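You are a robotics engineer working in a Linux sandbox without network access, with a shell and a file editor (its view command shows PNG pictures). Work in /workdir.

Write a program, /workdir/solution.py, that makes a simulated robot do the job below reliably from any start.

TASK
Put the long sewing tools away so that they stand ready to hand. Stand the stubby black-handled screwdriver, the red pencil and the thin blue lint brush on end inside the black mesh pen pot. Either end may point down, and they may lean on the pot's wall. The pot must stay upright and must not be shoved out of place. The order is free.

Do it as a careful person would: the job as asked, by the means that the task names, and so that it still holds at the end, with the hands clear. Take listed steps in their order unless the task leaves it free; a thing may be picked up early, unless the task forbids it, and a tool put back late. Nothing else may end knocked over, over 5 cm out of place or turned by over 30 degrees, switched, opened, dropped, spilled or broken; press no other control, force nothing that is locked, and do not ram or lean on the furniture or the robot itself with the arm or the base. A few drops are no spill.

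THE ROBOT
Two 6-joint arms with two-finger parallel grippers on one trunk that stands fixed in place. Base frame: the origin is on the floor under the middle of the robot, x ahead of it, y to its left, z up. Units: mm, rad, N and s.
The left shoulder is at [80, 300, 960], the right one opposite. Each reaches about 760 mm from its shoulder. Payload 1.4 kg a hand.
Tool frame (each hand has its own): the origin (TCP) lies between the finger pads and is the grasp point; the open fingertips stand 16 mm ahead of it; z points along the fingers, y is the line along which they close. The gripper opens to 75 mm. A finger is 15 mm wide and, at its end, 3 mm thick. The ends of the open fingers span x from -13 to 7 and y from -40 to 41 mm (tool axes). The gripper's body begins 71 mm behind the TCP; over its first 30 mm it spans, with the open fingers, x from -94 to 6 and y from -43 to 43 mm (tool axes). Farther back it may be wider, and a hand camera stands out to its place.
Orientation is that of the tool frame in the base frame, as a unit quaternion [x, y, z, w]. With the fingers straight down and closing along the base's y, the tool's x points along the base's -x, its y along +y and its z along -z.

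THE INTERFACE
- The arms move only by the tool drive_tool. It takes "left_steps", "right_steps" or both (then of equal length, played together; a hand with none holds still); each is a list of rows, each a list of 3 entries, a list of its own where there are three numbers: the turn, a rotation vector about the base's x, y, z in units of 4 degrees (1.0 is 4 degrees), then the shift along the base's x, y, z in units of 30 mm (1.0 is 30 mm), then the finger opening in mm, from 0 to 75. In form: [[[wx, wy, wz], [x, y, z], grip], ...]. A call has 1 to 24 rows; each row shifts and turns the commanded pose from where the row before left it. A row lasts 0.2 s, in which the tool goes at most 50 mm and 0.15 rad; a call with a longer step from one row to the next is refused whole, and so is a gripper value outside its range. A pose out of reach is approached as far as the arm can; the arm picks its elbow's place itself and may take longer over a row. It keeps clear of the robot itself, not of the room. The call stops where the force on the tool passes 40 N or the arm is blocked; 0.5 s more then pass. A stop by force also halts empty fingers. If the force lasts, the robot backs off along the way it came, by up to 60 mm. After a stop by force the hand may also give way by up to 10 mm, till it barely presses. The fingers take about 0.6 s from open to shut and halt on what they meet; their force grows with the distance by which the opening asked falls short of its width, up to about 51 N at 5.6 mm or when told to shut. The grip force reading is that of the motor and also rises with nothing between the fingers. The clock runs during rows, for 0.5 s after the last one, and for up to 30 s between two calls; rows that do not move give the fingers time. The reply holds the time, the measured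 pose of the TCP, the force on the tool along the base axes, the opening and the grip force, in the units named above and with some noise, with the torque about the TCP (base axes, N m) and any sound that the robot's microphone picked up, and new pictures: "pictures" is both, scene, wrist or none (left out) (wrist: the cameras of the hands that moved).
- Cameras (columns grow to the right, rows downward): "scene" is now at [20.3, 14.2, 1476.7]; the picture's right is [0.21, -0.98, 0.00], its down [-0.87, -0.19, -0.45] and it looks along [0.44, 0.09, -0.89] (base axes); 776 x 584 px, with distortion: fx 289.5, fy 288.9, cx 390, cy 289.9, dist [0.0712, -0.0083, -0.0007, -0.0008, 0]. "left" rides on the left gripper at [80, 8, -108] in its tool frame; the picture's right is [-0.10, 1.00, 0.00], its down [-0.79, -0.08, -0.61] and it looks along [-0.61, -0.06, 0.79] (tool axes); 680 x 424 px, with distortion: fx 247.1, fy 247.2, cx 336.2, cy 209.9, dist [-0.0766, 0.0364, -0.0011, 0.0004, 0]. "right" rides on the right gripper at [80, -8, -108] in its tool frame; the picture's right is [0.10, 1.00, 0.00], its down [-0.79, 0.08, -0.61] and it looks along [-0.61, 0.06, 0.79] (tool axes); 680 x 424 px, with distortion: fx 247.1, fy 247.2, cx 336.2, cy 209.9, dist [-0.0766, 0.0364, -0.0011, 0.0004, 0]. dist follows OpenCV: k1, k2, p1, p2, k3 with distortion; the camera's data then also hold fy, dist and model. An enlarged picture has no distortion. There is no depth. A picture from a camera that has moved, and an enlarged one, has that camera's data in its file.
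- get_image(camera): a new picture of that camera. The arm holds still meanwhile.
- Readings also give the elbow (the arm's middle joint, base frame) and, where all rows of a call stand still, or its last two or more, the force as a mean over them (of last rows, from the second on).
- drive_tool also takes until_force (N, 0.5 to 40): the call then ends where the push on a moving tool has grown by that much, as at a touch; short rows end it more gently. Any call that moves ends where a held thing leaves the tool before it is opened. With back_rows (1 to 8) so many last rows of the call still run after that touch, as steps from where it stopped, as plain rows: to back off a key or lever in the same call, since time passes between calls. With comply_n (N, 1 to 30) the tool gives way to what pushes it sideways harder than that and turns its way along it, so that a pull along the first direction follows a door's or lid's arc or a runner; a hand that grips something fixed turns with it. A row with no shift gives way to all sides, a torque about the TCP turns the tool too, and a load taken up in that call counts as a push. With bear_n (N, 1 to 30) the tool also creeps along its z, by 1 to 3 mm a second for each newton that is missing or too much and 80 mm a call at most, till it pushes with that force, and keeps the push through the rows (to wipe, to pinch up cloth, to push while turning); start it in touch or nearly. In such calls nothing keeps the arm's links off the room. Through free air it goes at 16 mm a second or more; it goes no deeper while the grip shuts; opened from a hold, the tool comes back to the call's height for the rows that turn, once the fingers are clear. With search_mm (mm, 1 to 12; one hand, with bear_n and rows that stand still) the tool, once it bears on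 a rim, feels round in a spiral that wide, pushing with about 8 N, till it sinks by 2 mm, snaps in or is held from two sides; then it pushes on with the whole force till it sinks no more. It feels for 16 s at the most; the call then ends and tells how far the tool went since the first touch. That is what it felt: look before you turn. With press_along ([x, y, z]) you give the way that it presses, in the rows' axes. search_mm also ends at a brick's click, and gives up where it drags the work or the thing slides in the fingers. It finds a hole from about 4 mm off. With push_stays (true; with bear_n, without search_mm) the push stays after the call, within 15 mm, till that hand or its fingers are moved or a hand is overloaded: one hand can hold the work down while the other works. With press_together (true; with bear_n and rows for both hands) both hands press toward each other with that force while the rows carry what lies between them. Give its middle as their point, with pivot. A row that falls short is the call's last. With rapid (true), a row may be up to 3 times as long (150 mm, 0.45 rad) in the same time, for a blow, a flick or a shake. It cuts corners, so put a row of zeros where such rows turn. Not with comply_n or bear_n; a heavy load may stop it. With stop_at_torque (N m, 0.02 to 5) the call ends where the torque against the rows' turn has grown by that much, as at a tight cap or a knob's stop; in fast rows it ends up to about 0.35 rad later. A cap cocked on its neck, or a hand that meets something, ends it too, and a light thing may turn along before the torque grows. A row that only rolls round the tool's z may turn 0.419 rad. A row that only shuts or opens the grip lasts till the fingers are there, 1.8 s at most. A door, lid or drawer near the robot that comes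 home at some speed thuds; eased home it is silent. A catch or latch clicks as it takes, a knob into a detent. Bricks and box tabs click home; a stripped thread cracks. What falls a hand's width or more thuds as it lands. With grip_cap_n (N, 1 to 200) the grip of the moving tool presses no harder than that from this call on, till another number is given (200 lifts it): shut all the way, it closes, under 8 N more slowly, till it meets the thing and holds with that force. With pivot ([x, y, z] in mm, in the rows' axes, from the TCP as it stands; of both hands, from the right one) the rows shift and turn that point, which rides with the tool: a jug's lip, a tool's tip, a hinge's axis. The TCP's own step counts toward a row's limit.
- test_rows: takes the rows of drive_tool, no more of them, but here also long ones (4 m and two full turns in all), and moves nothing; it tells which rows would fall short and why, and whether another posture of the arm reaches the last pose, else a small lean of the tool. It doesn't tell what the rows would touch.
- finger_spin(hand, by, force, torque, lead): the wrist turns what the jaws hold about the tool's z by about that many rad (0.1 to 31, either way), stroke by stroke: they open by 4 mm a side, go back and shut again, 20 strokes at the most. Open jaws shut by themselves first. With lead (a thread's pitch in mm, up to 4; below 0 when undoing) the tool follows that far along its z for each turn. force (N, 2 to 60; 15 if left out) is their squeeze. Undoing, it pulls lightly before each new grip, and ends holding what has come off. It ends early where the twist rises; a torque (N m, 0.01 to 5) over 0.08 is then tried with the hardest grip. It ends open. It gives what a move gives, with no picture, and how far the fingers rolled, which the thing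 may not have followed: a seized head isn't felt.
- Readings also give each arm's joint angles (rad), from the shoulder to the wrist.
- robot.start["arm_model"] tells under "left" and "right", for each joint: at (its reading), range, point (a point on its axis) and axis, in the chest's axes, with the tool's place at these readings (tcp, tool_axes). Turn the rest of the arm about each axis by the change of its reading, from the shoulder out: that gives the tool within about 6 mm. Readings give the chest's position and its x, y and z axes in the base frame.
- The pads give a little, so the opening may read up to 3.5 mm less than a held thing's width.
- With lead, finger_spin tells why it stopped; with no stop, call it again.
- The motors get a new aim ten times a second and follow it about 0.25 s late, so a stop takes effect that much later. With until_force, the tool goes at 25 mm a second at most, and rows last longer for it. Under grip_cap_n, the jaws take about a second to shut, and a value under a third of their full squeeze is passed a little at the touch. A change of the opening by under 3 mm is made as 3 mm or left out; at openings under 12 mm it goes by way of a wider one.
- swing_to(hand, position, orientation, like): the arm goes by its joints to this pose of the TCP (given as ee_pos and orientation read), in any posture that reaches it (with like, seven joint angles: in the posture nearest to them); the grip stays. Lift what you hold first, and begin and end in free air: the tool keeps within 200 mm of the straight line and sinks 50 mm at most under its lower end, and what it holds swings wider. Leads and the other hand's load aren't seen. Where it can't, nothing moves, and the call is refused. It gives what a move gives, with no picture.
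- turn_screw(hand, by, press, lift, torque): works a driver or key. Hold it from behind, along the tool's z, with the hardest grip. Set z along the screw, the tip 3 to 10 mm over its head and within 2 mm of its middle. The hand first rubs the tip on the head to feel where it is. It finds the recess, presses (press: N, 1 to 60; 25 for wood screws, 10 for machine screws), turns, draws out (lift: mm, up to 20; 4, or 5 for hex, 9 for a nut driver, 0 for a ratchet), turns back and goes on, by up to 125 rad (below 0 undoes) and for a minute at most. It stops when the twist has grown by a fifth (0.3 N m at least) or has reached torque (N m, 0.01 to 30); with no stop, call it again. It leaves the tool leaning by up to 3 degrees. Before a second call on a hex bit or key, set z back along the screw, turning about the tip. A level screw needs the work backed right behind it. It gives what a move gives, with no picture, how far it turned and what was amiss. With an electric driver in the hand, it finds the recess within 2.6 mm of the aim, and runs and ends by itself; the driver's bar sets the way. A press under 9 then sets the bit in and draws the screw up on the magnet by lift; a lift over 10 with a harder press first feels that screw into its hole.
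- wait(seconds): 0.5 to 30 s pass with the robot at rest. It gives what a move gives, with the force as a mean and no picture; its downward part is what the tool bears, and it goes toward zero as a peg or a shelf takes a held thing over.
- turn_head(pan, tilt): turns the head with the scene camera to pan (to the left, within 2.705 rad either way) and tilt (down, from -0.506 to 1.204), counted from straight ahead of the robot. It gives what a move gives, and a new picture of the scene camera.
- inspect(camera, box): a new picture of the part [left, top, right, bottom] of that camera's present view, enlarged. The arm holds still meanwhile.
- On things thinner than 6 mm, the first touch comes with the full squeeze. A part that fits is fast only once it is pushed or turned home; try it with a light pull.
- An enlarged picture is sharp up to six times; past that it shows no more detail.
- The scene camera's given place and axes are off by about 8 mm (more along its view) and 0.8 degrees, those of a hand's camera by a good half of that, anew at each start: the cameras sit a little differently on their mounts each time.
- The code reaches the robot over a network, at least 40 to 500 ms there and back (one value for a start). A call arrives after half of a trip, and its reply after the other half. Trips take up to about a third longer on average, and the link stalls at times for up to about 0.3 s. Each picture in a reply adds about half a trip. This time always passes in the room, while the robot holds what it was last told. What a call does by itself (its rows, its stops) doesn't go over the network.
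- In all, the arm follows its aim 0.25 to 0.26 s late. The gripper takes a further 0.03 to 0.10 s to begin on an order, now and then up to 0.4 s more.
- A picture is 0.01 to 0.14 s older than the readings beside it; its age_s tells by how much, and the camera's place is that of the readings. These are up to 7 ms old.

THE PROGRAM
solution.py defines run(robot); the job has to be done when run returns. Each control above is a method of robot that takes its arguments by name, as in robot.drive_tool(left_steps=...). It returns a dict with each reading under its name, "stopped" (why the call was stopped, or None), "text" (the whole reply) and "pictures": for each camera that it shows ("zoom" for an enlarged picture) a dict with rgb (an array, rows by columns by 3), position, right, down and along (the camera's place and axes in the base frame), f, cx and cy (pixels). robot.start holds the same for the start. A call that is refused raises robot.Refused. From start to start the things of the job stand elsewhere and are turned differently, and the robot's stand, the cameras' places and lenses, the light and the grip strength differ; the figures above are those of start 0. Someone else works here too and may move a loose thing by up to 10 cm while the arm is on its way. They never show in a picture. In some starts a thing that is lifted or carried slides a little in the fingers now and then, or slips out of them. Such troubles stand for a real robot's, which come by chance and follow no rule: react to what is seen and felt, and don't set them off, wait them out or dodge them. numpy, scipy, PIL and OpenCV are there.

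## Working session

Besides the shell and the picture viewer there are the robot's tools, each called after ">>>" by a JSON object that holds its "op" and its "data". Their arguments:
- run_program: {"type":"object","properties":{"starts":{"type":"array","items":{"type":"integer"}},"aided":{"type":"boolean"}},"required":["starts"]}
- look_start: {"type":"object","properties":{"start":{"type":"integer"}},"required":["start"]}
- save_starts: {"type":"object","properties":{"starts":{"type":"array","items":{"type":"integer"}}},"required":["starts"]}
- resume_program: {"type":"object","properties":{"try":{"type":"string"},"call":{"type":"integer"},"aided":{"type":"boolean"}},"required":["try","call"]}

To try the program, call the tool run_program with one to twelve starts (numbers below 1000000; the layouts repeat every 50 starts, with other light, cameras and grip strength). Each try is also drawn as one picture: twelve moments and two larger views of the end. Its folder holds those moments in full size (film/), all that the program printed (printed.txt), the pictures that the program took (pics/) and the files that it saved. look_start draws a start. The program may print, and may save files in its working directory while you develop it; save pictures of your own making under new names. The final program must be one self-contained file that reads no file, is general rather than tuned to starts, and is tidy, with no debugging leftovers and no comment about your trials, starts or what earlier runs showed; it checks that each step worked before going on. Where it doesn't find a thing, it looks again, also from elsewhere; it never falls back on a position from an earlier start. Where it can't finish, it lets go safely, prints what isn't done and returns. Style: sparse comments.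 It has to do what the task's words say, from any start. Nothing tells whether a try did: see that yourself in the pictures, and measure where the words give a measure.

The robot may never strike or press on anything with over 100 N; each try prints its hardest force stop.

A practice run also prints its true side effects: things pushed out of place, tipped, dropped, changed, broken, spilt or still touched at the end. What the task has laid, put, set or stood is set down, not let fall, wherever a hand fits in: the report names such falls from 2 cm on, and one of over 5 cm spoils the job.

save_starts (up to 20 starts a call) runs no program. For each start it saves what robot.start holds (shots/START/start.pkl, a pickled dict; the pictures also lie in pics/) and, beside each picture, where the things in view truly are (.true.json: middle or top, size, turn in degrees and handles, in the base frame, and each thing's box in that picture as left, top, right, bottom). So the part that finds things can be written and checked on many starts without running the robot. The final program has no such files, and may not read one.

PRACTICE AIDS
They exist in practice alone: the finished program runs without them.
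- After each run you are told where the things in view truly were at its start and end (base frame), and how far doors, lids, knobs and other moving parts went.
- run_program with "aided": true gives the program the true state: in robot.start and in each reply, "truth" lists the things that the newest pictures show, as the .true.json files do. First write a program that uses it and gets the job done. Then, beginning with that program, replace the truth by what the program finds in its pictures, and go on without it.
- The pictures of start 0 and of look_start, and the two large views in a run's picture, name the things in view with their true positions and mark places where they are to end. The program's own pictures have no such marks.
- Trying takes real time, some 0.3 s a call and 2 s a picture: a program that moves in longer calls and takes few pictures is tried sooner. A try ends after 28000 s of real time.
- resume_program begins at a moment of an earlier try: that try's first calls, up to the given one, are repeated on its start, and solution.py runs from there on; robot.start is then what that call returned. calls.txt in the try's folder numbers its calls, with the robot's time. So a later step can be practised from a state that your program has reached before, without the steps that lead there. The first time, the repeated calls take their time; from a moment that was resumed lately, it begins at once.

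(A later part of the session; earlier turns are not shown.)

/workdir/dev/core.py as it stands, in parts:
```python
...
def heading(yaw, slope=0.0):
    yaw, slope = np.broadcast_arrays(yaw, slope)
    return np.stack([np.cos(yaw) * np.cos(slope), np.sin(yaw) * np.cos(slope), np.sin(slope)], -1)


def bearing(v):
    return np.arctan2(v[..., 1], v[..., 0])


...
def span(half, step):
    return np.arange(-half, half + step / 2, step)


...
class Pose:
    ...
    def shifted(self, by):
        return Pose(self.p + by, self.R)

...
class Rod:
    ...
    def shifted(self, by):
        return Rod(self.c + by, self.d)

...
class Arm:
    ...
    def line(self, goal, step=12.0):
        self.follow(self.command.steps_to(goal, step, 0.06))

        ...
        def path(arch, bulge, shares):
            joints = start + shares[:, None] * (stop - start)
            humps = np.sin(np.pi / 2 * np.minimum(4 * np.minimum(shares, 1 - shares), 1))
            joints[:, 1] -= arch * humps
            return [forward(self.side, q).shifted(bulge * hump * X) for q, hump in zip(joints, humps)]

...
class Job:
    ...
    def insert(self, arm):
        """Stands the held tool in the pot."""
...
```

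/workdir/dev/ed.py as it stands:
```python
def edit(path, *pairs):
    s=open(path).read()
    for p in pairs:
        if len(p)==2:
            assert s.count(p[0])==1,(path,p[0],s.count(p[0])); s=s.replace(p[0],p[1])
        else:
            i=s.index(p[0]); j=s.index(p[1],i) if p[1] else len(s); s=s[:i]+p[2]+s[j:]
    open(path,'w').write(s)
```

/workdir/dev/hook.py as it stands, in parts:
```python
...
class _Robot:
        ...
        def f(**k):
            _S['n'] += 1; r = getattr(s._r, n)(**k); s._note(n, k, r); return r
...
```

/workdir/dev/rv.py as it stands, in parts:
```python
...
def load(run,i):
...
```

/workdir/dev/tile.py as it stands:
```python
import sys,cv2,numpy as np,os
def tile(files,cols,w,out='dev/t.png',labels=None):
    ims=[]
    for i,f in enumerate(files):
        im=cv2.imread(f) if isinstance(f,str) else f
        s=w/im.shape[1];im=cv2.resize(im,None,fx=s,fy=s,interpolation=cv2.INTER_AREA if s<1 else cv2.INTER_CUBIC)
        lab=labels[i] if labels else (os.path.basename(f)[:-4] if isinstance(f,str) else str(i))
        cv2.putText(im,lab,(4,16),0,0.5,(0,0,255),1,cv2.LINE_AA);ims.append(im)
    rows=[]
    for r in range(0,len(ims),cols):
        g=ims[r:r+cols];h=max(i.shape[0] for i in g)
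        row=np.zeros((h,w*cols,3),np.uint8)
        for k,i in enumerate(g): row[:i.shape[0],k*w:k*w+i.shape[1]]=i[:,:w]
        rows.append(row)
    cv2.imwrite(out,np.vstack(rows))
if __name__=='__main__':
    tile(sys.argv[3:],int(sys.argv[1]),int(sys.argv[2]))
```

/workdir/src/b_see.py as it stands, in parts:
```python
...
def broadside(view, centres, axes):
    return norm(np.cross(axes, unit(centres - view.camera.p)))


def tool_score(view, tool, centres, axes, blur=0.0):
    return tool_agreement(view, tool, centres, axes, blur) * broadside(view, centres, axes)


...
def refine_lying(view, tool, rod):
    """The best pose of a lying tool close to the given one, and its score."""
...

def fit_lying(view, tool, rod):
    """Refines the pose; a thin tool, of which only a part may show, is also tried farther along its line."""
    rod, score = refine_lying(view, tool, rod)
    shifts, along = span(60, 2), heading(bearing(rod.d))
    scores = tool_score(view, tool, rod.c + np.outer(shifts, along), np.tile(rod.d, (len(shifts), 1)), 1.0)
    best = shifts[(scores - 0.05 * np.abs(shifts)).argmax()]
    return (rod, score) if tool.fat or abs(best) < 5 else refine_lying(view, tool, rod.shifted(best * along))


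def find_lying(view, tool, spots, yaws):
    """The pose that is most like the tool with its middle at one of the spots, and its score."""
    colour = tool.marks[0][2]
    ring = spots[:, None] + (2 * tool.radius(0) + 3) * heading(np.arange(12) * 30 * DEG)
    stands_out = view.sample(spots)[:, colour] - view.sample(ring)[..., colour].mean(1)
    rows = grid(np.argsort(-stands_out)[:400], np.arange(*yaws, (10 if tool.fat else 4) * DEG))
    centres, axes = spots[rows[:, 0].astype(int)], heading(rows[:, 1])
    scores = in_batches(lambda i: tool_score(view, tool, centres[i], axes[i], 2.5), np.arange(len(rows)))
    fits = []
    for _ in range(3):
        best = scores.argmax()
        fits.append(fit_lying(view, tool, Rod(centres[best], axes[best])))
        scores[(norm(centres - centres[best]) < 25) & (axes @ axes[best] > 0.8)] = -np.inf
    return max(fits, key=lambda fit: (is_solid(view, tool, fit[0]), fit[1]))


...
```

```bash
cd /workdir && cp solution_v6_final.py solution.py; for s in 35 85 135 185; do echo "== $s"; grep -v "mount\|side v\|find_pot\|standing\|carried\|entry\|line_up" runs/041_start$s/trace.txt | awk '/SHIFT pencil/{p=1} /POT GRASP pencil/{p=0} p' | grep -v "grip 0.00 -> 0.[0-9]0$" | cut -c1-150 | sed 's/np.float64//; s/  */ /g' | head -22; done; for s in 85 135; do echo "== brush $s"; grep -v "mount\|side v\|find_pot\|standing" runs/041_start$s/trace.txt | grep -B12 "do not get around" | cut -c1-170 | sed 's/np.float64//; s/  */ /g'; done
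```

```text
== 35
[240] SHIFT pencil Grasp right s-50 w1 p24 l-24 ([530.0, -220.0], 75, (0.03), 30)
[243] find_lying v60 pencil [647. 27.3 783.2] yaw 88 tilt 87 score 69.0 q 0.65 1.00 true [648.0, 29.0, 784.0] yaw -94.0 tilt 0
[253] lower True at [645.5 -21.4 790.5] off [0.5 1.2] to 761.51 tips 783.08 F 4.70
[254] fit_lying v61 pencil [643.5 30.3 786.7] yaw 86 tilt 82 score 59.6 q 0.67 0.87 moved [-3.5 3. 0. ] [-4.4 0.1 -1.6] 
[256] grip 0.00 -> 5.80
[257] picked [42.9 -0. 35.5] 33 plan [43.1 0. 33. ] offset [-1.7 -1.9] w 5.60
[258] STOPPED stopped in row 4 (right hand): the held thing left the tool; the commanded pose is now the measured one
[258] SETBACK the pencil is not in the fingers
[277] find_lying v78 pencil [644.9 21.3 783.6] yaw -95 tilt 89 score 50.9 q 0.67 1.00 true [647.0, 20.0, 784.0] yaw -96.0 tilt 36
[277] SHIFT pencil Grasp right s55 w-1 p24 l-24 ([530.0, -220.0], -105, (0.08), 30)
[280] find_lying v79 pencil [645.1 23.8 785. ] yaw -94 tilt 88 score 103.4 q 0.94 0.96 true [647.0, 20.0, 784.0] yaw -96.0 tilt 36
[290] lower True at [641.8 -30.4 790.6] off [0.5 0.7] to 761.51 tips 783.37 F 2.80
[291] fit_lying v80 pencil [643.1 24.3 787. ] yaw -92 tilt 88 score 90.2 q 0.95 0.83 moved [-2. 0.5 0. ] [ 3.7 -0.2 1.7] 
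[293] grip 0.00 -> 5.90
[294] picked [45.5 -0. 36.6] -157 plan [47.7 0. 35.1] offset [-1.8 -4.8] w 5.40
[307] lower True at [ 516.4 -272.8 781.9] off [0.6 0.3] to 755.00 tips 781.82 F 4.70
[308] grip 32.00 -> 32.40
[333] find_lying v99 pencil [ 536.6 -220.8 783.6] yaw -108 tilt 89 score 65.6 q 0.81 1.00 true [537.0, -220.0, 784.0] yaw -108.0 tilt 54
== 85
[380] SHIFT pencil Grasp right s55 w-1 p24 l-24 ([534.0, -220.0], -105, (0.03), 30)
[383] find_lying v77 pencil [647. 31. 783.4] yaw -94 tilt 82 score 68.0 q 0.69 0.96 true [648.0, 29.0, 784.0] yaw -94.0 tilt 0
[384] reach err [-1.2 -0.2 -2.3]
[393] lower True at [644.9 -22.2 790.9] off [2.1 1.1] to 761.51 tips 783.37 F 3.40
[394] fit_lying v78 pencil [644. 31.9 787. ] yaw -93 tilt 87 score 53.9 q 0.63 0.85 moved [-2.9 0.8 0. ] [ 4.5 -0.1 1.6] 
[396] grip 0.00 -> 5.60
[397] picked [44.8 -0. 35.5] -152 plan [47.7 0. 35.1] offset [18.1 4.3] w 5.60
[400] reach err [-2.8 0.4 -0.9]
[409] lower True at [ 520.1 -271.9 781.2] off [0.4 1.3] to 755.00 tips 781.17 F 6.10
[410] grip 32.00 -> 31.40
[423] find_lying v80 pencil [ 539.1 -223.3 783.6] yaw -108 tilt 90 score 112.5 q 0.96 1.00 true [539.0, -219.0, 784.0] yaw -108.0 tilt 18
== 135
[317] SHIFT pencil Grasp right s55 w-1 p24 l-24 ([534.0, -220.0], -105, (0.03), 30)
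[320] find_lying v73 pencil [647.6 31. 783.6] yaw -94 tilt 83 score 59.3 q 0.64 0.94 true [648.0, 29.0, 784.0] yaw -94.0 tilt 0
[330] lower True at [644.4 -23.2 790.7] off [0.5 0.2] to 761.51 tips 782.94 F 4.60
[331] fit_lying v74 pencil [644.5 35. 786.5] yaw -93 tilt 85 score 56.3 q 0.67 0.83 moved [-3.1 4. 0. ] [ 2.5 -0.1 0.9] 
[333] grip 0.00 -> 5.40
[334] picked [47.6 -0. 38.4] -150 plan [47.7 0. 35.1] offset [-6.2 12.5] w 5.40
[338] reach err [-1.8 0.4 -2.6]
[348] lower True at [ 520.6 -272.1 781.5] off [0.8 1. ] to 755.00 tips 781.50 F 4.80
[349] grip 32.00 -> 32.20
[362] find_lying v76 pencil [ 541.9 -223.5 783.6] yaw -108 tilt 90 score 110.1 q 0.94 1.00 true [542.0, -220.0, 784.0] yaw -108.0 tilt 36
== 185
[317] SHIFT pencil Grasp right s55 w-1 p24 l-24 ([534.0, -220.0], -105, (0.04), 30)
[320] find_lying v68 pencil [647.6 25.8 784.3] yaw -95 tilt 81 score 60.3 q 0.64 0.96 true [648.0, 29.0, 784.0] yaw -94.0 tilt 0
[330] lower True at [643.6 -26.8 790.5] off [0.8 1.5] to 761.51 tips 782.90 F 5.50
[331] fit_lying v69 pencil [643.7 32.2 786.5] yaw -93 tilt 86 score 53.4 q 0.68 0.79 moved [-3.8 6.4 0. ] [ 4.9 -0.1 2.3] 
[333] grip 0.00 -> 5.30
[334] picked [50.3 -0. 38.6] -151 plan [47.7 0. 35.1] offset [5.5 5.9] w 5.30
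[348] lower True at [ 520.7 -271.4 780.7] off [1. 1.8] to 755.00 tips 780.73 F 6.10
[349] grip 32.00 -> 32.30
[362] find_lying v71 pencil [ 539.7 -215.7 783.6] yaw -109 tilt 89 score 110.7 q 0.95 1.00 true [542.0, -213.0, 784.0] yaw -107.0 tilt 18
== brush 85
[145] find_lying v21 lint brush [ 599.3 -332.7 783.6] yaw 125 tilt 89 score 58.1 q 0.90 1.00 true [601.0, -335.0, 784.0] yaw 124.0 tilt 0
[145] SHIFT lint brush Grasp right s5 w1 p-36 l0 ([485.0, -280.0], 90, (0.19), 181)
[148] find_lying v27 lint brush [ 605.3 -341.6 783.1] yaw 126 tilt 86 score 42.8 q 0.80 1.00 true [601.0, -335.0, 784.0] yaw 124.0 tilt 0
[149] reach err [-0.4 2.8 -0.2]
[158] lower True at [ 602.6 -338.1 783.5] off [ 0.3 -0.5] to 755.00 tips 783.45 F 5.30
[159] fit_lying v28 lint brush [ 627.4 -371.8 787. ] yaw 127 tilt 83 score 10.1 q 0.52 1.00 moved [ 22.1 -30.1 0. ] [9.3 6.8 0.6] 
[171] lower True at [ 625.3 -366.7 783.6] off [1.1 0.8] to 755.00 tips 783.54 F 4.30
[172] fit_lying v29 lint brush [ 595. -329.2 787.1] yaw 128 tilt 81 score 6.8 q 0.64 1.00 moved [-32.4 42.5 0. ] [1.2 0.7 1.2] 
[187] lower True at [ 591.2 -326.3 783.8] off [-0.2 -0.6] to 755.00 tips 783.55 F 6.10
[188] fit_lying v30 lint brush [ 621.4 -362.9 787.2] yaw 129 tilt 86 score 6.1 q 0.54 1.00 moved [ 26.3 -33.7 0. ] [-3.7 -3.1 1. ] 
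[200] lower True at [ 618.2 -358.8 783.8] off [-0.1 -0.1] to 755.00 tips 783.71 F 4.70
[201] fit_lying v31 lint brush [ 579.2 -306.6 787.3] yaw 127 tilt 85 score 12.3 q 0.43 0.84 moved [-42.1 56.3 0. ] [ 0.8 0.8 -1.9] 
[201] SETBACK the fingers do not get around the lint brush
== brush 135
[130] reach err [ 1.5 -0.2 3.5]
[141] lower True at [ 602. -337.5 783.4] off [ 0.8 -0.6] to 755.00 tips 783.44 F 6.30
[142] fit_lying v27 lint brush [ 620.6 -365.9 787. ] yaw 129 tilt 81 score 3.0 q 0.38 1.00 moved [ 16.3 -24.9 0. ] [8. 6. 2.7] 
[146] reach err [-1.7 1. -3.3]
[155] lower True at [ 618.1 -362.2 784. ] off [ 1.1 -0.4] to 755.00 tips 783.61 F 6.50
[156] fit_lying v28 lint brush [ 598.9 -337. 787.2] yaw 128 tilt 90 score 2.6 q 0.34 1.00 moved [-21.6 28.9 0. ] [-7. -5.4 -1.7] 
[159] reach err [-2.2 -1. 1. ]
[171] lower True at [ 594.9 -333.1 783.8] off [-0.4 -0.2] to 755.00 tips 783.48 F 5.40
[172] fit_lying v29 lint brush [ 618.2 -359.8 787.1] yaw 131 tilt 82 score 4.7 q 0.43 1.00 moved [ 19.3 -22.8 0. ] [5.8 4.5 3.1] 
[176] reach err [-2.6 -0.3 -5.5]
[185] lower True at [ 615.5 -356.3 783.4] off [ 0.3 -0.4] to 755.00 tips 783.39 F 6.50
[186] fit_lying v30 lint brush [ 599.3 -336.5 787. ] yaw 128 tilt 90 score 2.9 q 0.31 1.00 moved [-18.9 23.3 0. ] [-6.1 -4.7 -3. ] 
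[186] SETBACK the fingers do not get around the lint brush
```

```bash
cd /workdir && python3 - <<'E'
import cv2,sys
sys.path.insert(0,'dev')
from tile import tile
fs=[f'runs/041_start85/v{i}.jpg' for i in(27,28,29,30)]+[f'runs/041_start135/v{i}.jpg' for i in(26,27,28,29)]
tile([cv2.imread(f)[120:330,230:450] for f in fs],4,400,labels=[f[10:] for f in fs])
E
```

```text
(no output)
```

View /workdir/dev/t.png

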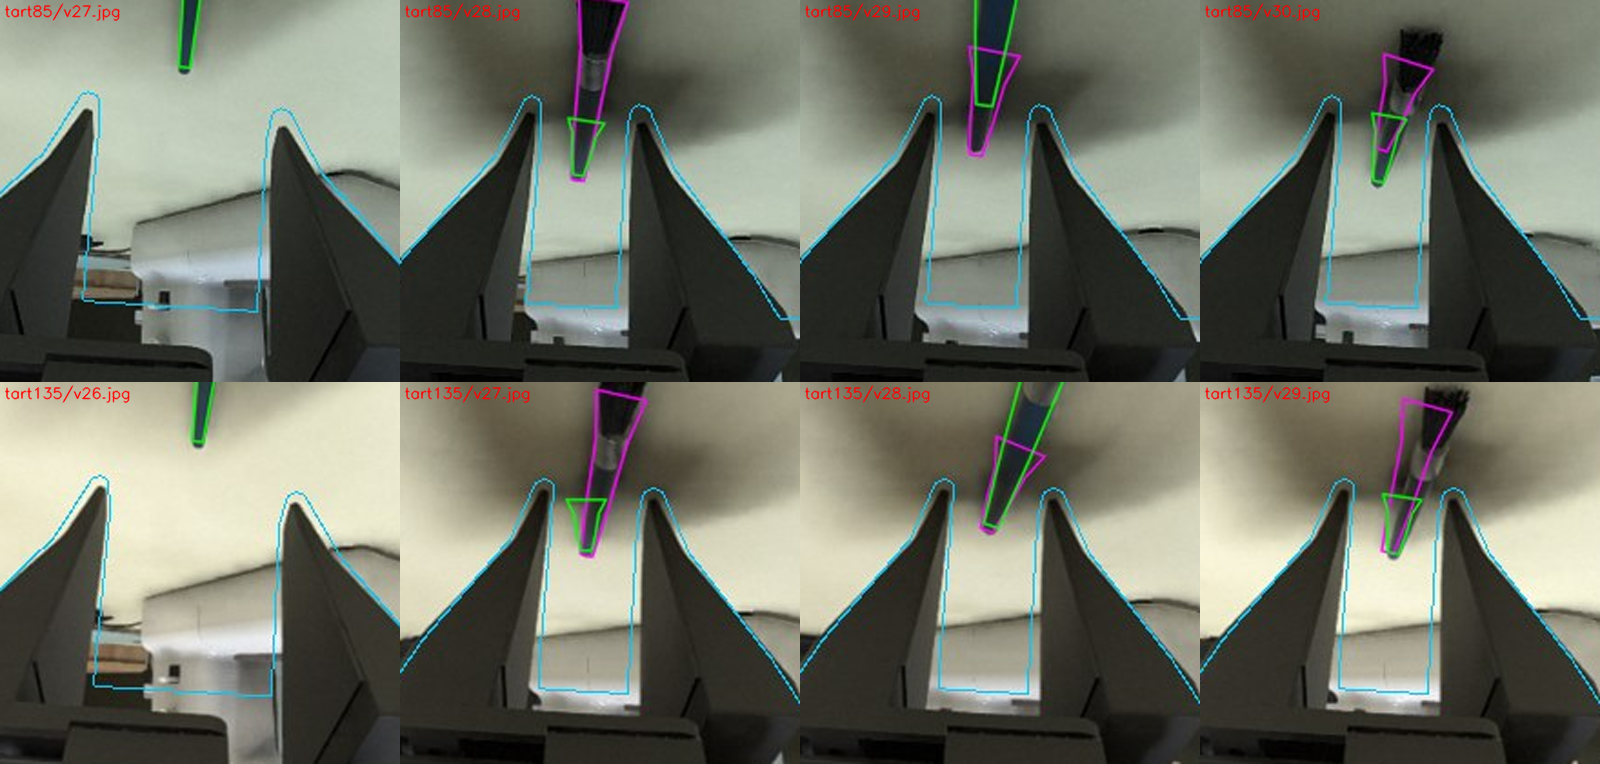

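```bash
cd /workdir && cat > /tmp/e.py <<'E'
import sys;sys.path.insert(0,'dev')
from ed import edit
edit('src/b_see.py',
('def fit_lying(view, tool, rod):','def find_lying(','''def fit_lying(view, tool, rod):
    """Refines the pose; a thin tool seen from its side may be partly hidden, and is also tried along its line."""
    rod, score = refine_lying(view, tool, rod)
    if tool.fat or broadside(view, rod.c, rod.d) < 0.75:
        return rod, score
    shifts, along = span(60, 2), heading(bearing(rod.d))
    scores = tool_score(view, tool, rod.c + np.outer(shifts, along), np.tile(rod.d, (len(shifts), 1)), 1.0)
    best = shifts[(scores - 0.05 * np.abs(shifts)).argmax()]
    slid, slid_score = refine_lying(view, tool, rod.shifted(best * along)) if abs(best) > 5 else (rod, score)
    return (slid, slid_score) if slid_score > score + 2 else (rod, score)


'''))
E
python3 /tmp/e.py; python3 dev/build.py; grep -v "mount\|side v\|find_pot\|standing" runs/041_start85/trace.txt | grep -B9 -A8 "not in the fingers" | cut -c1-170 | sed 's/np.float64//; s/  */ /g'; python3 - <<'E'
import pickle
for run,a,b,s in(('041_start35',254,259,'right'),):
    for n,name,k,r in pickle.load(open(f'runs/{run}/log.pkl','rb'))['calls']:
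        if a<=n<=b and s+'_width' in r: print(n,r['t'],r[s+'_ee_pos'],r[s+'_width'],r[s+'_grasp_force'],[(t['centre'],t['tilt']) for t in r.get('truth') or [] if t['name']=='pencil'])
E
```

```text
[416] grip 0.00 -> 0.00
[423] find_lying v80 pencil [ 539.1 -223.3 783.6] yaw -108 tilt 90 score 112.5 q 0.96 1.00 true [539.0, -219.0, 784.0] yaw -108.0 tilt 18
[423] POT GRASP pencil Grasp right s54 w-1 p25 l0 room 0.35 gap 217.04
[426] find_lying v86 pencil [ 533.8 -220.4 785. ] yaw -105 tilt 86 score 104.1 q 0.93 0.97 true [539.0, -219.0, 784.0] yaw -108.0 tilt 18
[437] lower True at [ 519.6 -272. 778.7] off [-0.1 0.5] to 755.00 tips 778.69 F 6.10
[438] fit_lying v87 pencil [ 532.4 -218.2 782.3] yaw -105 tilt 90 score 90.4 q 0.96 0.83 moved [-1.4 2.3 0. ] [ 3.5 -0.9 0.2] 
[439] grip 0.00 -> 6.20
[440] picked [47.5 -0. 35.9] -154 plan [46.5 0. 35.6] offset [12.6 3.6] w 6.20
[441] STOPPED stopped in row 7 (right hand): the held thing left the tool; the commanded pose is now the measured one
[441] SETBACK the pencil is not in the fingers
[450] find_lying v89 pencil [ 549.2 -203.6 783.6] yaw -102 tilt 89 score 28.1 q 0.35 1.00 true [552.0, -202.0, 784.0] yaw -101.0 tilt 54
[450] POT GRASP pencil Grasp right s54 w-1 p25 l0 room 0.28 gap 199.70
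[453] find_lying v95 pencil [ 547.5 -203.3 783.6] yaw -98 tilt 88 score 102.4 q 0.91 0.97 true [552.0, -202.0, 784.0] yaw -101.0 tilt 54
[464] lower True at [ 540.5 -256.8 779. ] off [ 0.5 -0.1] to 755.00 tips 778.94 F 4.10
[465] fit_lying v96 pencil [ 546.3 -202.5 782.5] yaw -98 tilt 90 score 89.7 q 0.95 0.83 moved [-1.2 0.7 0. ] [ 2. -0.3 0.2] 
[466] grip 0.00 -> 5.90
[467] picked [46.1 -0. 35.7] -155 plan [46.5 0. 35.6] offset [16. 2.6] w 5.90
[472] entry yaw 52 slant 65 + 0 lean 0 spot [ 12. -16. 4.] end [123.8 -0. 72.4] room 0.33
255 452.9 [641.5, -23.9, 803.1] 16.4 0.1 [([650.0, 29.0, 784.0], 0)]
256 454.4 [640.3, -23.7, 801.5] 5.8 21.3 [([657.0, 29.0, 785.0], 11)]
257 456.7 [625.5, -26.4, 827.5] 5.6 21.8 [([639.0, 27.0, 807.0], 17)]
258 464.8 [630.7, -69.3, 867.7] 0.0 40.2 [([647.0, 20.0, 784.0], 36)]
259 470.6 [520.1, -318.4, 1027.0] 0.0 41.2 [([647.0, 20.0, 784.0], 36)]
```

```bash
cd /workdir; ls; wc -l src/*.py solution.py; cat dev/build.py; diff -r src src_v6 | head -200
```

```text
dev
pics
runs
shots
solution.py
solution_v6_final.py
src
src_v1
src_v2
src_v3
src_v4
src_v5
src_v6
start0
   287 src/a_geo.py
   334 src/b_see.py
   328 src/c_plan.py
   184 src/d_arm.py
   356 src/e_job.py
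  1467 solution.py
  2956 total
import glob,sys
src=''.join(open(f).read() for f in sorted(glob.glob('/workdir/src/*.py')))
open('/workdir/dev/core.py','w').write(src)
if len(sys.argv)>1:
    open('/workdir/solution.py','w').write(src+''.join('\n\n'+open(f).read() for f in sys.argv[1:] if f!='final'))
diff -r src/b_see.py src_v6/b_see.py
214,215c214,215
< def refine_lying(view, tool, rod):
<     """The best pose of a lying tool close to the given one, and its score."""
---
> def fit_lying(view, tool, rod):
>     """Refines the pose of a lying tool."""
229,240d228
< 
< 
< def fit_lying(view, tool, rod):
<     """Refines the pose; a thin tool seen from its side may be partly hidden, and is also tried along its line."""
<     rod, score = refine_lying(view, tool, rod)
<     if tool.fat or broadside(view, rod.c, rod.d) < 0.75:
<         return rod, score
<     shifts, along = span(60, 2), heading(bearing(rod.d))
<     scores = tool_score(view, tool, rod.c + np.outer(shifts, along), np.tile(rod.d, (len(shifts), 1)), 1.0)
<     best = shifts[(scores - 0.05 * np.abs(shifts)).argmax()]
<     slid, slid_score = refine_lying(view, tool, rod.shifted(best * along)) if abs(best) > 5 else (rod, score)
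<     return (slid, slid_score) if slid_score > score + 2 else (rod, score)
diff -r src/d_arm.py src_v6/d_arm.py
41,42c41
<         grips = itertools.repeat(self.grip) if grips is None else grips
<         steps = [(step, grip) for a, b, grip in zip([self.command] + poses, poses, grips)
---
>         steps = [(step, grip) for a, b, grip in zip([self.command] + poses, poses, grips or itertools.repeat(self.grip))
60,67d58
< 
<     def close_in(self, width):
<         """Narrows the fingers of a leaning hand on something thin, keeping the lower one on the table."""
<         across = self.pose.R[:, 1]
<         shift = -np.sign(across[2]) * (self.opening - width) / 2 * across * (0.7, 0.7, 1.1)
<         shares = np.arange(1, 7) / 6
<         self.follow([self.command.shifted(share * shift) for share in shares],
<                     self.opening + shares * (width + 9 - self.opening))
diff -r src/e_job.py src_v6/e_job.py
16c16
<         self.doubted = {}          # tool: where the head saw it before a hand saw it elsewhere
---
>         self.sighting = None       # by a hand, of a tool that may have been moved
72c72
<         self.scene = Scene(views, foot, self.scene.standing if self.scene else {})
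---
>         scene = self.scene = Scene(views, foot, self.scene.standing if self.scene else {})
78a79,82
>         if self.sighting:
>             (tool, expected, seen), self.sighting = self.sighting, None
>             if tool in scene.lying and norm(scene.lying[tool].c - expected.c) < 5:
>                 self.trust(tool, seen)
147,151c151,152
<         by_head = (rod.at(tool.rest) - self.offset)[:2]
<         is_off = norm((seen.at(tool.rest) - rod.at(tool.rest))[:2]) > np.clip(grasp.gap(rod, self.scene) - 8, 14, 24)
<         if is_off and norm(by_head - self.doubted.get(tool, np.inf)) > 5:
<             self.doubted[tool] = by_head
<             self.failed.pop()
---
>         if norm((seen.at(tool.rest) - rod.at(tool.rest))[:2]) > np.clip(grasp.gap(rod, self.scene) - 8, 14, 24):
>             self.sighting = tool, rod, seen
183,184d183
<         if abs(grasp.lean) > 10 * DEG and not tool.fat:
<             arm.close_in(grasp.width)
```

```bash
cd /workdir; cat src/a_geo.py
```

```text
"""Stand the screwdriver, the lint brush and the pencil in the pen pot (mm, rad, base frame)."""
import copy
import itertools
from collections import Counter
from dataclasses import dataclass, field, replace

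import cv2
import numpy as np
from scipy.spatial.transform import Rotation

X, Y, Z = np.eye(3)
DEG = np.pi / 180
SIDES = ("left", "right")
TABLE = 780.0
POT_FLOOR, POT_RIM = TABLE + 4, TABLE + 98
POT_INNER, POT_OUTER = 37.0, 40.5
POT_TOP = (POT_RIM - TABLE) * Z  # from its foot


def turn(vector):
    return Rotation.from_rotvec(vector).as_matrix()


def rotvec(matrix):
    return Rotation.from_matrix(matrix).as_rotvec()


def norm(v):
    return np.linalg.norm(v, axis=-1)


def unit(v):
    return v / np.maximum(norm(v), 1e-9)[..., None]


def heading(yaw, slope=0.0):
    yaw, slope = np.broadcast_arrays(yaw, slope)
    return np.stack([np.cos(yaw) * np.cos(slope), np.sin(yaw) * np.cos(slope), np.sin(slope)], -1)


def bearing(v):
    return np.arctan2(v[..., 1], v[..., 0])


def wrap(angle):
    return (angle + np.pi) % (2 * np.pi) - np.pi


def ramp(value, low, high):
    return np.clip((value - low) / (high - low), 0, 1)


def grid(*axes):
    return np.stack(np.meshgrid(*axes, indexing="ij"), -1).reshape(-1, len(axes)).astype(float)


def span(half, step):
    return np.arange(-half, half + step / 2, step)


def maximise(score, start, spread, rounds=14, size=160):
    """Cross-entropy search; score takes a batch of parameter rows."""
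    rng = np.random.default_rng(0)
    mean, cov = np.array(start, float), np.diag(np.square(spread, dtype=float))
    best = mean
    for _ in range(rounds):
        rows = rng.multivariate_normal(mean, cov, size, method="eigh")
        rows[0], rows[1] = best, mean
        values = score(rows)
        elite = rows[np.argsort(-values)[:size // 8]]
        best = elite[0]
        cov = 0.25 * cov + 0.75 * (elite - mean).T @ (elite - mean) / len(elite)
        mean = elite.mean(0)
    return best, values.max()


@dataclass
class Pose:
    p: np.ndarray
    R: np.ndarray

    def place(self, local):
        return self.p + local @ self.R.T

    def local(self, points):
        return (points - self.p) @ self.R

    def shifted(self, by):
        return Pose(self.p + by, self.R)

    def turned(self, rotation, about):
        return Pose(about + rotation @ (self.p - about), rotation @ self.R)

    def steps_to(self, goal, step, angle):
        rotation = rotvec(goal.R @ self.R.T)
        count = int(max(norm(goal.p - self.p) / step, norm(rotation) / angle)) + 1
        return [Pose(self.p + share * (goal.p - self.p), turn(share * rotation) @ self.R)
                for share in np.arange(1, count + 1) / count]


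@dataclass
class Rod:
    """A tool's middle and its direction toward the working end."""
    c: np.ndarray
    d: np.ndarray

    def at(self, station):
        return self.c + np.multiply.outer(station, self.d)

    def shifted(self, by):
        return Rod(self.c + by, self.d)

    def pivoted(self, near, d):
        """Turned into the direction d about its point that is nearest to near."""
        station = (near - self.c) @ self.d
        return Rod(self.at(station) - station * d, d)

    def carried(self, hand):
        return Rod(hand.place(self.c), hand.R @ self.d)

    def within(self, hand):
        return Rod(hand.local(self.c), self.d @ hand.R)


# ---------------------------------------------------------------- arm and hand

UPPER_ARM, FOREARM, WRIST_LINK = 264.0, np.array([245.0, 0, 60]), 74.0
FOREARM_BEND = np.arctan2(FOREARM[2], FOREARM[0])
WRIST_TO_TCP = np.array([44.0, 0, 166.3])
TOOL_AT_ZERO = np.column_stack([-Z, Y, X])
STRETCH = 505.0  # from shoulder to wrist; a straighter arm shakes and misreads its force
JOINT_LOW = np.array([-2.5, -1.53, -np.inf, -1.536, -1.45, -2.06])
JOINT_HIGH = np.array([2.5, 2.05, 3.0, 1.536, 1.45, 2.06])
MIRROR = np.array([-1, 1, 1, 1, -1, -1])
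FINGER_FRONT, FINGER_HEEL, FINGER_END = 6.0, -4.0, 16.0


def outward(side):
    return 1 if side == "left" else -1


def arm_root(side):
    return np.array([60.0, 300.0 * outward(side), 960.0])


def spin(axis, angle):
    c, s = np.cos(angle), np.sin(angle)
    i, j = (axis + 1) % 3, (axis + 2) % 3
    matrix = np.eye(3)
    matrix[i, i], matrix[i, j], matrix[j, i], matrix[j, j] = c, -s, s, c
    return matrix


def forward(side, q):
    frame = spin(2, q[0])
    point = arm_root(side) + 20 * frame[:, 0]
    for angle, link in ((q[1], UPPER_ARM * Z), (q[2] - np.pi / 2, FOREARM), (q[3], WRIST_LINK * X)):
        frame = frame @ spin(1, angle)
        point = point + frame @ link
    R = frame @ spin(2, q[4]) @ spin(0, q[5]) @ TOOL_AT_ZERO
    return Pose(point + R @ WRIST_TO_TCP, R)


def inverse(side, pose):
    """Joint angles; a pose beyond reach gives a straight elbow."""
    v = pose.p - pose.R @ WRIST_TO_TCP - arm_root(side)
    yaw = bearing(v)
    frame = spin(2, -yaw) @ pose.R @ TOOL_AT_ZERO.T
    swing = np.arcsin(np.clip(frame[1, 0], -1, 1))
    pitch = np.arctan2(-frame[2, 0], frame[0, 0])
    frame = spin(2, -swing) @ spin(1, -pitch) @ frame
    r = np.hypot(v[0], v[1]) - 20 - WRIST_LINK * np.cos(pitch)
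    h = v[2] + WRIST_LINK * np.sin(pitch)
    a, b, d = UPPER_ARM, norm(FOREARM), np.hypot(r, h)
    shoulder = np.arctan2(r, h) - np.arccos(np.clip((a * a + d * d - b * b) / (2 * a * d), -1, 1))
    elbow = np.arccos(np.clip((d * d - a * a - b * b) / (2 * a * b), -1, 1)) + FOREARM_BEND
    wrist = pitch - shoulder - elbow + np.pi / 2
    return np.array([yaw, shoulder, elbow, wrist, swing, np.arctan2(frame[2, 1], frame[1, 1])])


def joint_room(side, *poses):
    """The least margin to a joint's limit, in rad; 20 mm short of full stretch count as 0.1."""
    q = np.array([inverse(side, pose) for pose in poses])
    stretch = norm(UPPER_ARM * X + norm(FOREARM) * heading(q[:, 2] - FOREARM_BEND))
    return min((q - JOINT_LOW).min(), (JOINT_HIGH - q).min(), (STRETCH - stretch.max()) / 200)


def hand_axes(yaw, pitch, lean=0.0):
    """Fingers down with the tool's x toward yaw, then pitched that way and leant sideways."""
    d = heading(yaw)
    return np.column_stack([d, np.cross(d, Z), -Z]) @ spin(0, lean) @ spin(1, pitch)


def finger_back(z):
    return np.interp(z, [-48, -40, -32, FINGER_END], [-95, -68, -52, FINGER_HEEL])


def finger_thickness(z):
    return np.interp(z, [-58, -14, FINGER_END], [22, 6, 2])


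def finger_points(opening, heights, across=2):
    z, share = grid(heights, np.linspace(0, 1, across)).T
    x = FINGER_FRONT + share * (finger_back(z) - FINGER_FRONT)
    return [np.vstack([np.column_stack([x, sign * (opening / 2 + thick), z]) for thick in (0 * z, finger_thickness(z))])
            for sign in (-1, 1)]


def as_balls(points, radius=0.0):
    """Rows of (x, y, z, radius)."""
    return np.column_stack([points, np.full(len(points), radius)])


HAND_BODY = np.vstack([
    as_balls(grid([-95, -60, -25, 7], [-47, 0, 47], [-65, -100])), as_balls(grid([-44], [0], [-110, -140]), 34),
    as_balls([[-44, 0, -190]], 62), as_balls(grid([0, 25, 50], [0], [-120]), 14), as_balls([[82, 0, -118]], 25)])


def hand_balls(opening):
    fingers = np.vstack(finger_points(opening, [16, 8, 0, -8, -16, -24, -32, -40, -48, -62], 4))
    return np.vstack([as_balls(fingers), HAND_BODY])


# ---------------------------------------------------------------- the tools

RED, BLUE, DARK, SEEN = range(4)


@dataclass(eq=False)
class Tool:
    name: str
    profile: list        # (station, radius) along the axis
    marks: list          # (from, to, colour, weight); a negative weight means "not this colour"
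    axis_height: float   # when it lies on the table
    holds: list          # stations to hold it by for the pot; the farther end goes down
    pitches: list        # of the hand for such a hold, in degrees, the best first
    handles: list        # stations to hold it by for a move on the table, the best first

    @property
    def half(self):
        return self.profile[-1][0]

    @property
    def fat(self):
        return self.axis_height > 10

    @property
    def rest(self):
        """The station on which it lies."""
        return -30.0 if self.fat else 0.0

    def resting(self, rod, table=TABLE):
        return rod.shifted((table + self.axis_height - rod.at(self.rest)[2]) * Z)

    def radius(self, station):
        return np.interp(station, *zip(*self.profile))

    def balls(self, rod):
        first = self.profile[0][0] + (12 if self.fat else 0)
        stations = np.linspace(first, self.half, int(self.half / 3))
        return np.column_stack([rod.at(stations), self.radius(stations)])


SCREWDRIVER = Tool(
    "screwdriver",
    [(-47, 4), (-43, 12), (-38, 16.5), (-34, 17.5), (-21, 17), (-11, 15), (-4, 12.3), (2, 13.5), (6, 11),
     (6.5, 3), (43, 3), (47, 1.5)],
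    [(-45, 5, DARK, 1.0), (-59, -49, DARK, -1.0), (32, 45, DARK, 1.5), (48, 55, DARK, -1.0)],
    16.5, [31], [28, 22], [-27])
BRUSH = Tool(
    "lint brush",
    [(-59, 2.8), (0, 3.6), (41, 3.7), (59, 5)],
    [(-58.5, 27.5, BLUE, 1.0), (-68, -60, BLUE, -1.0), (29, 39, BLUE, -1.0), (29, 39, DARK, -1.0),
     (42, 58, DARK, 1.0), (60, 68, DARK, -1.0)],
    3.6, [-45], [25, 18, 10], [5, -20, 20, -45])
PENCIL = Tool(
    "pencil",
    [(-86, 3.5), (70.5, 3.7), (86, 1)],
    [(-63.5, 70.5, RED, 1.0), (-85.5, -77, RED, 0.7), (-76, -65, RED, -1.0), (72, 84, RED, -1.0)],
    3.6, [-52, 54], [25, 18, 10, 2], [0, -25, 25, -50, 55])
TOOLS = (SCREWDRIVER, BRUSH, PENCIL)


def lower_end(tool, held):
    """Which end of a held tool goes down (1: the working end), and where that end is in the tool frame."""
    way = 1 if held.d[0] > 0 else -1
    return way, held.at(way * tool.half)
```

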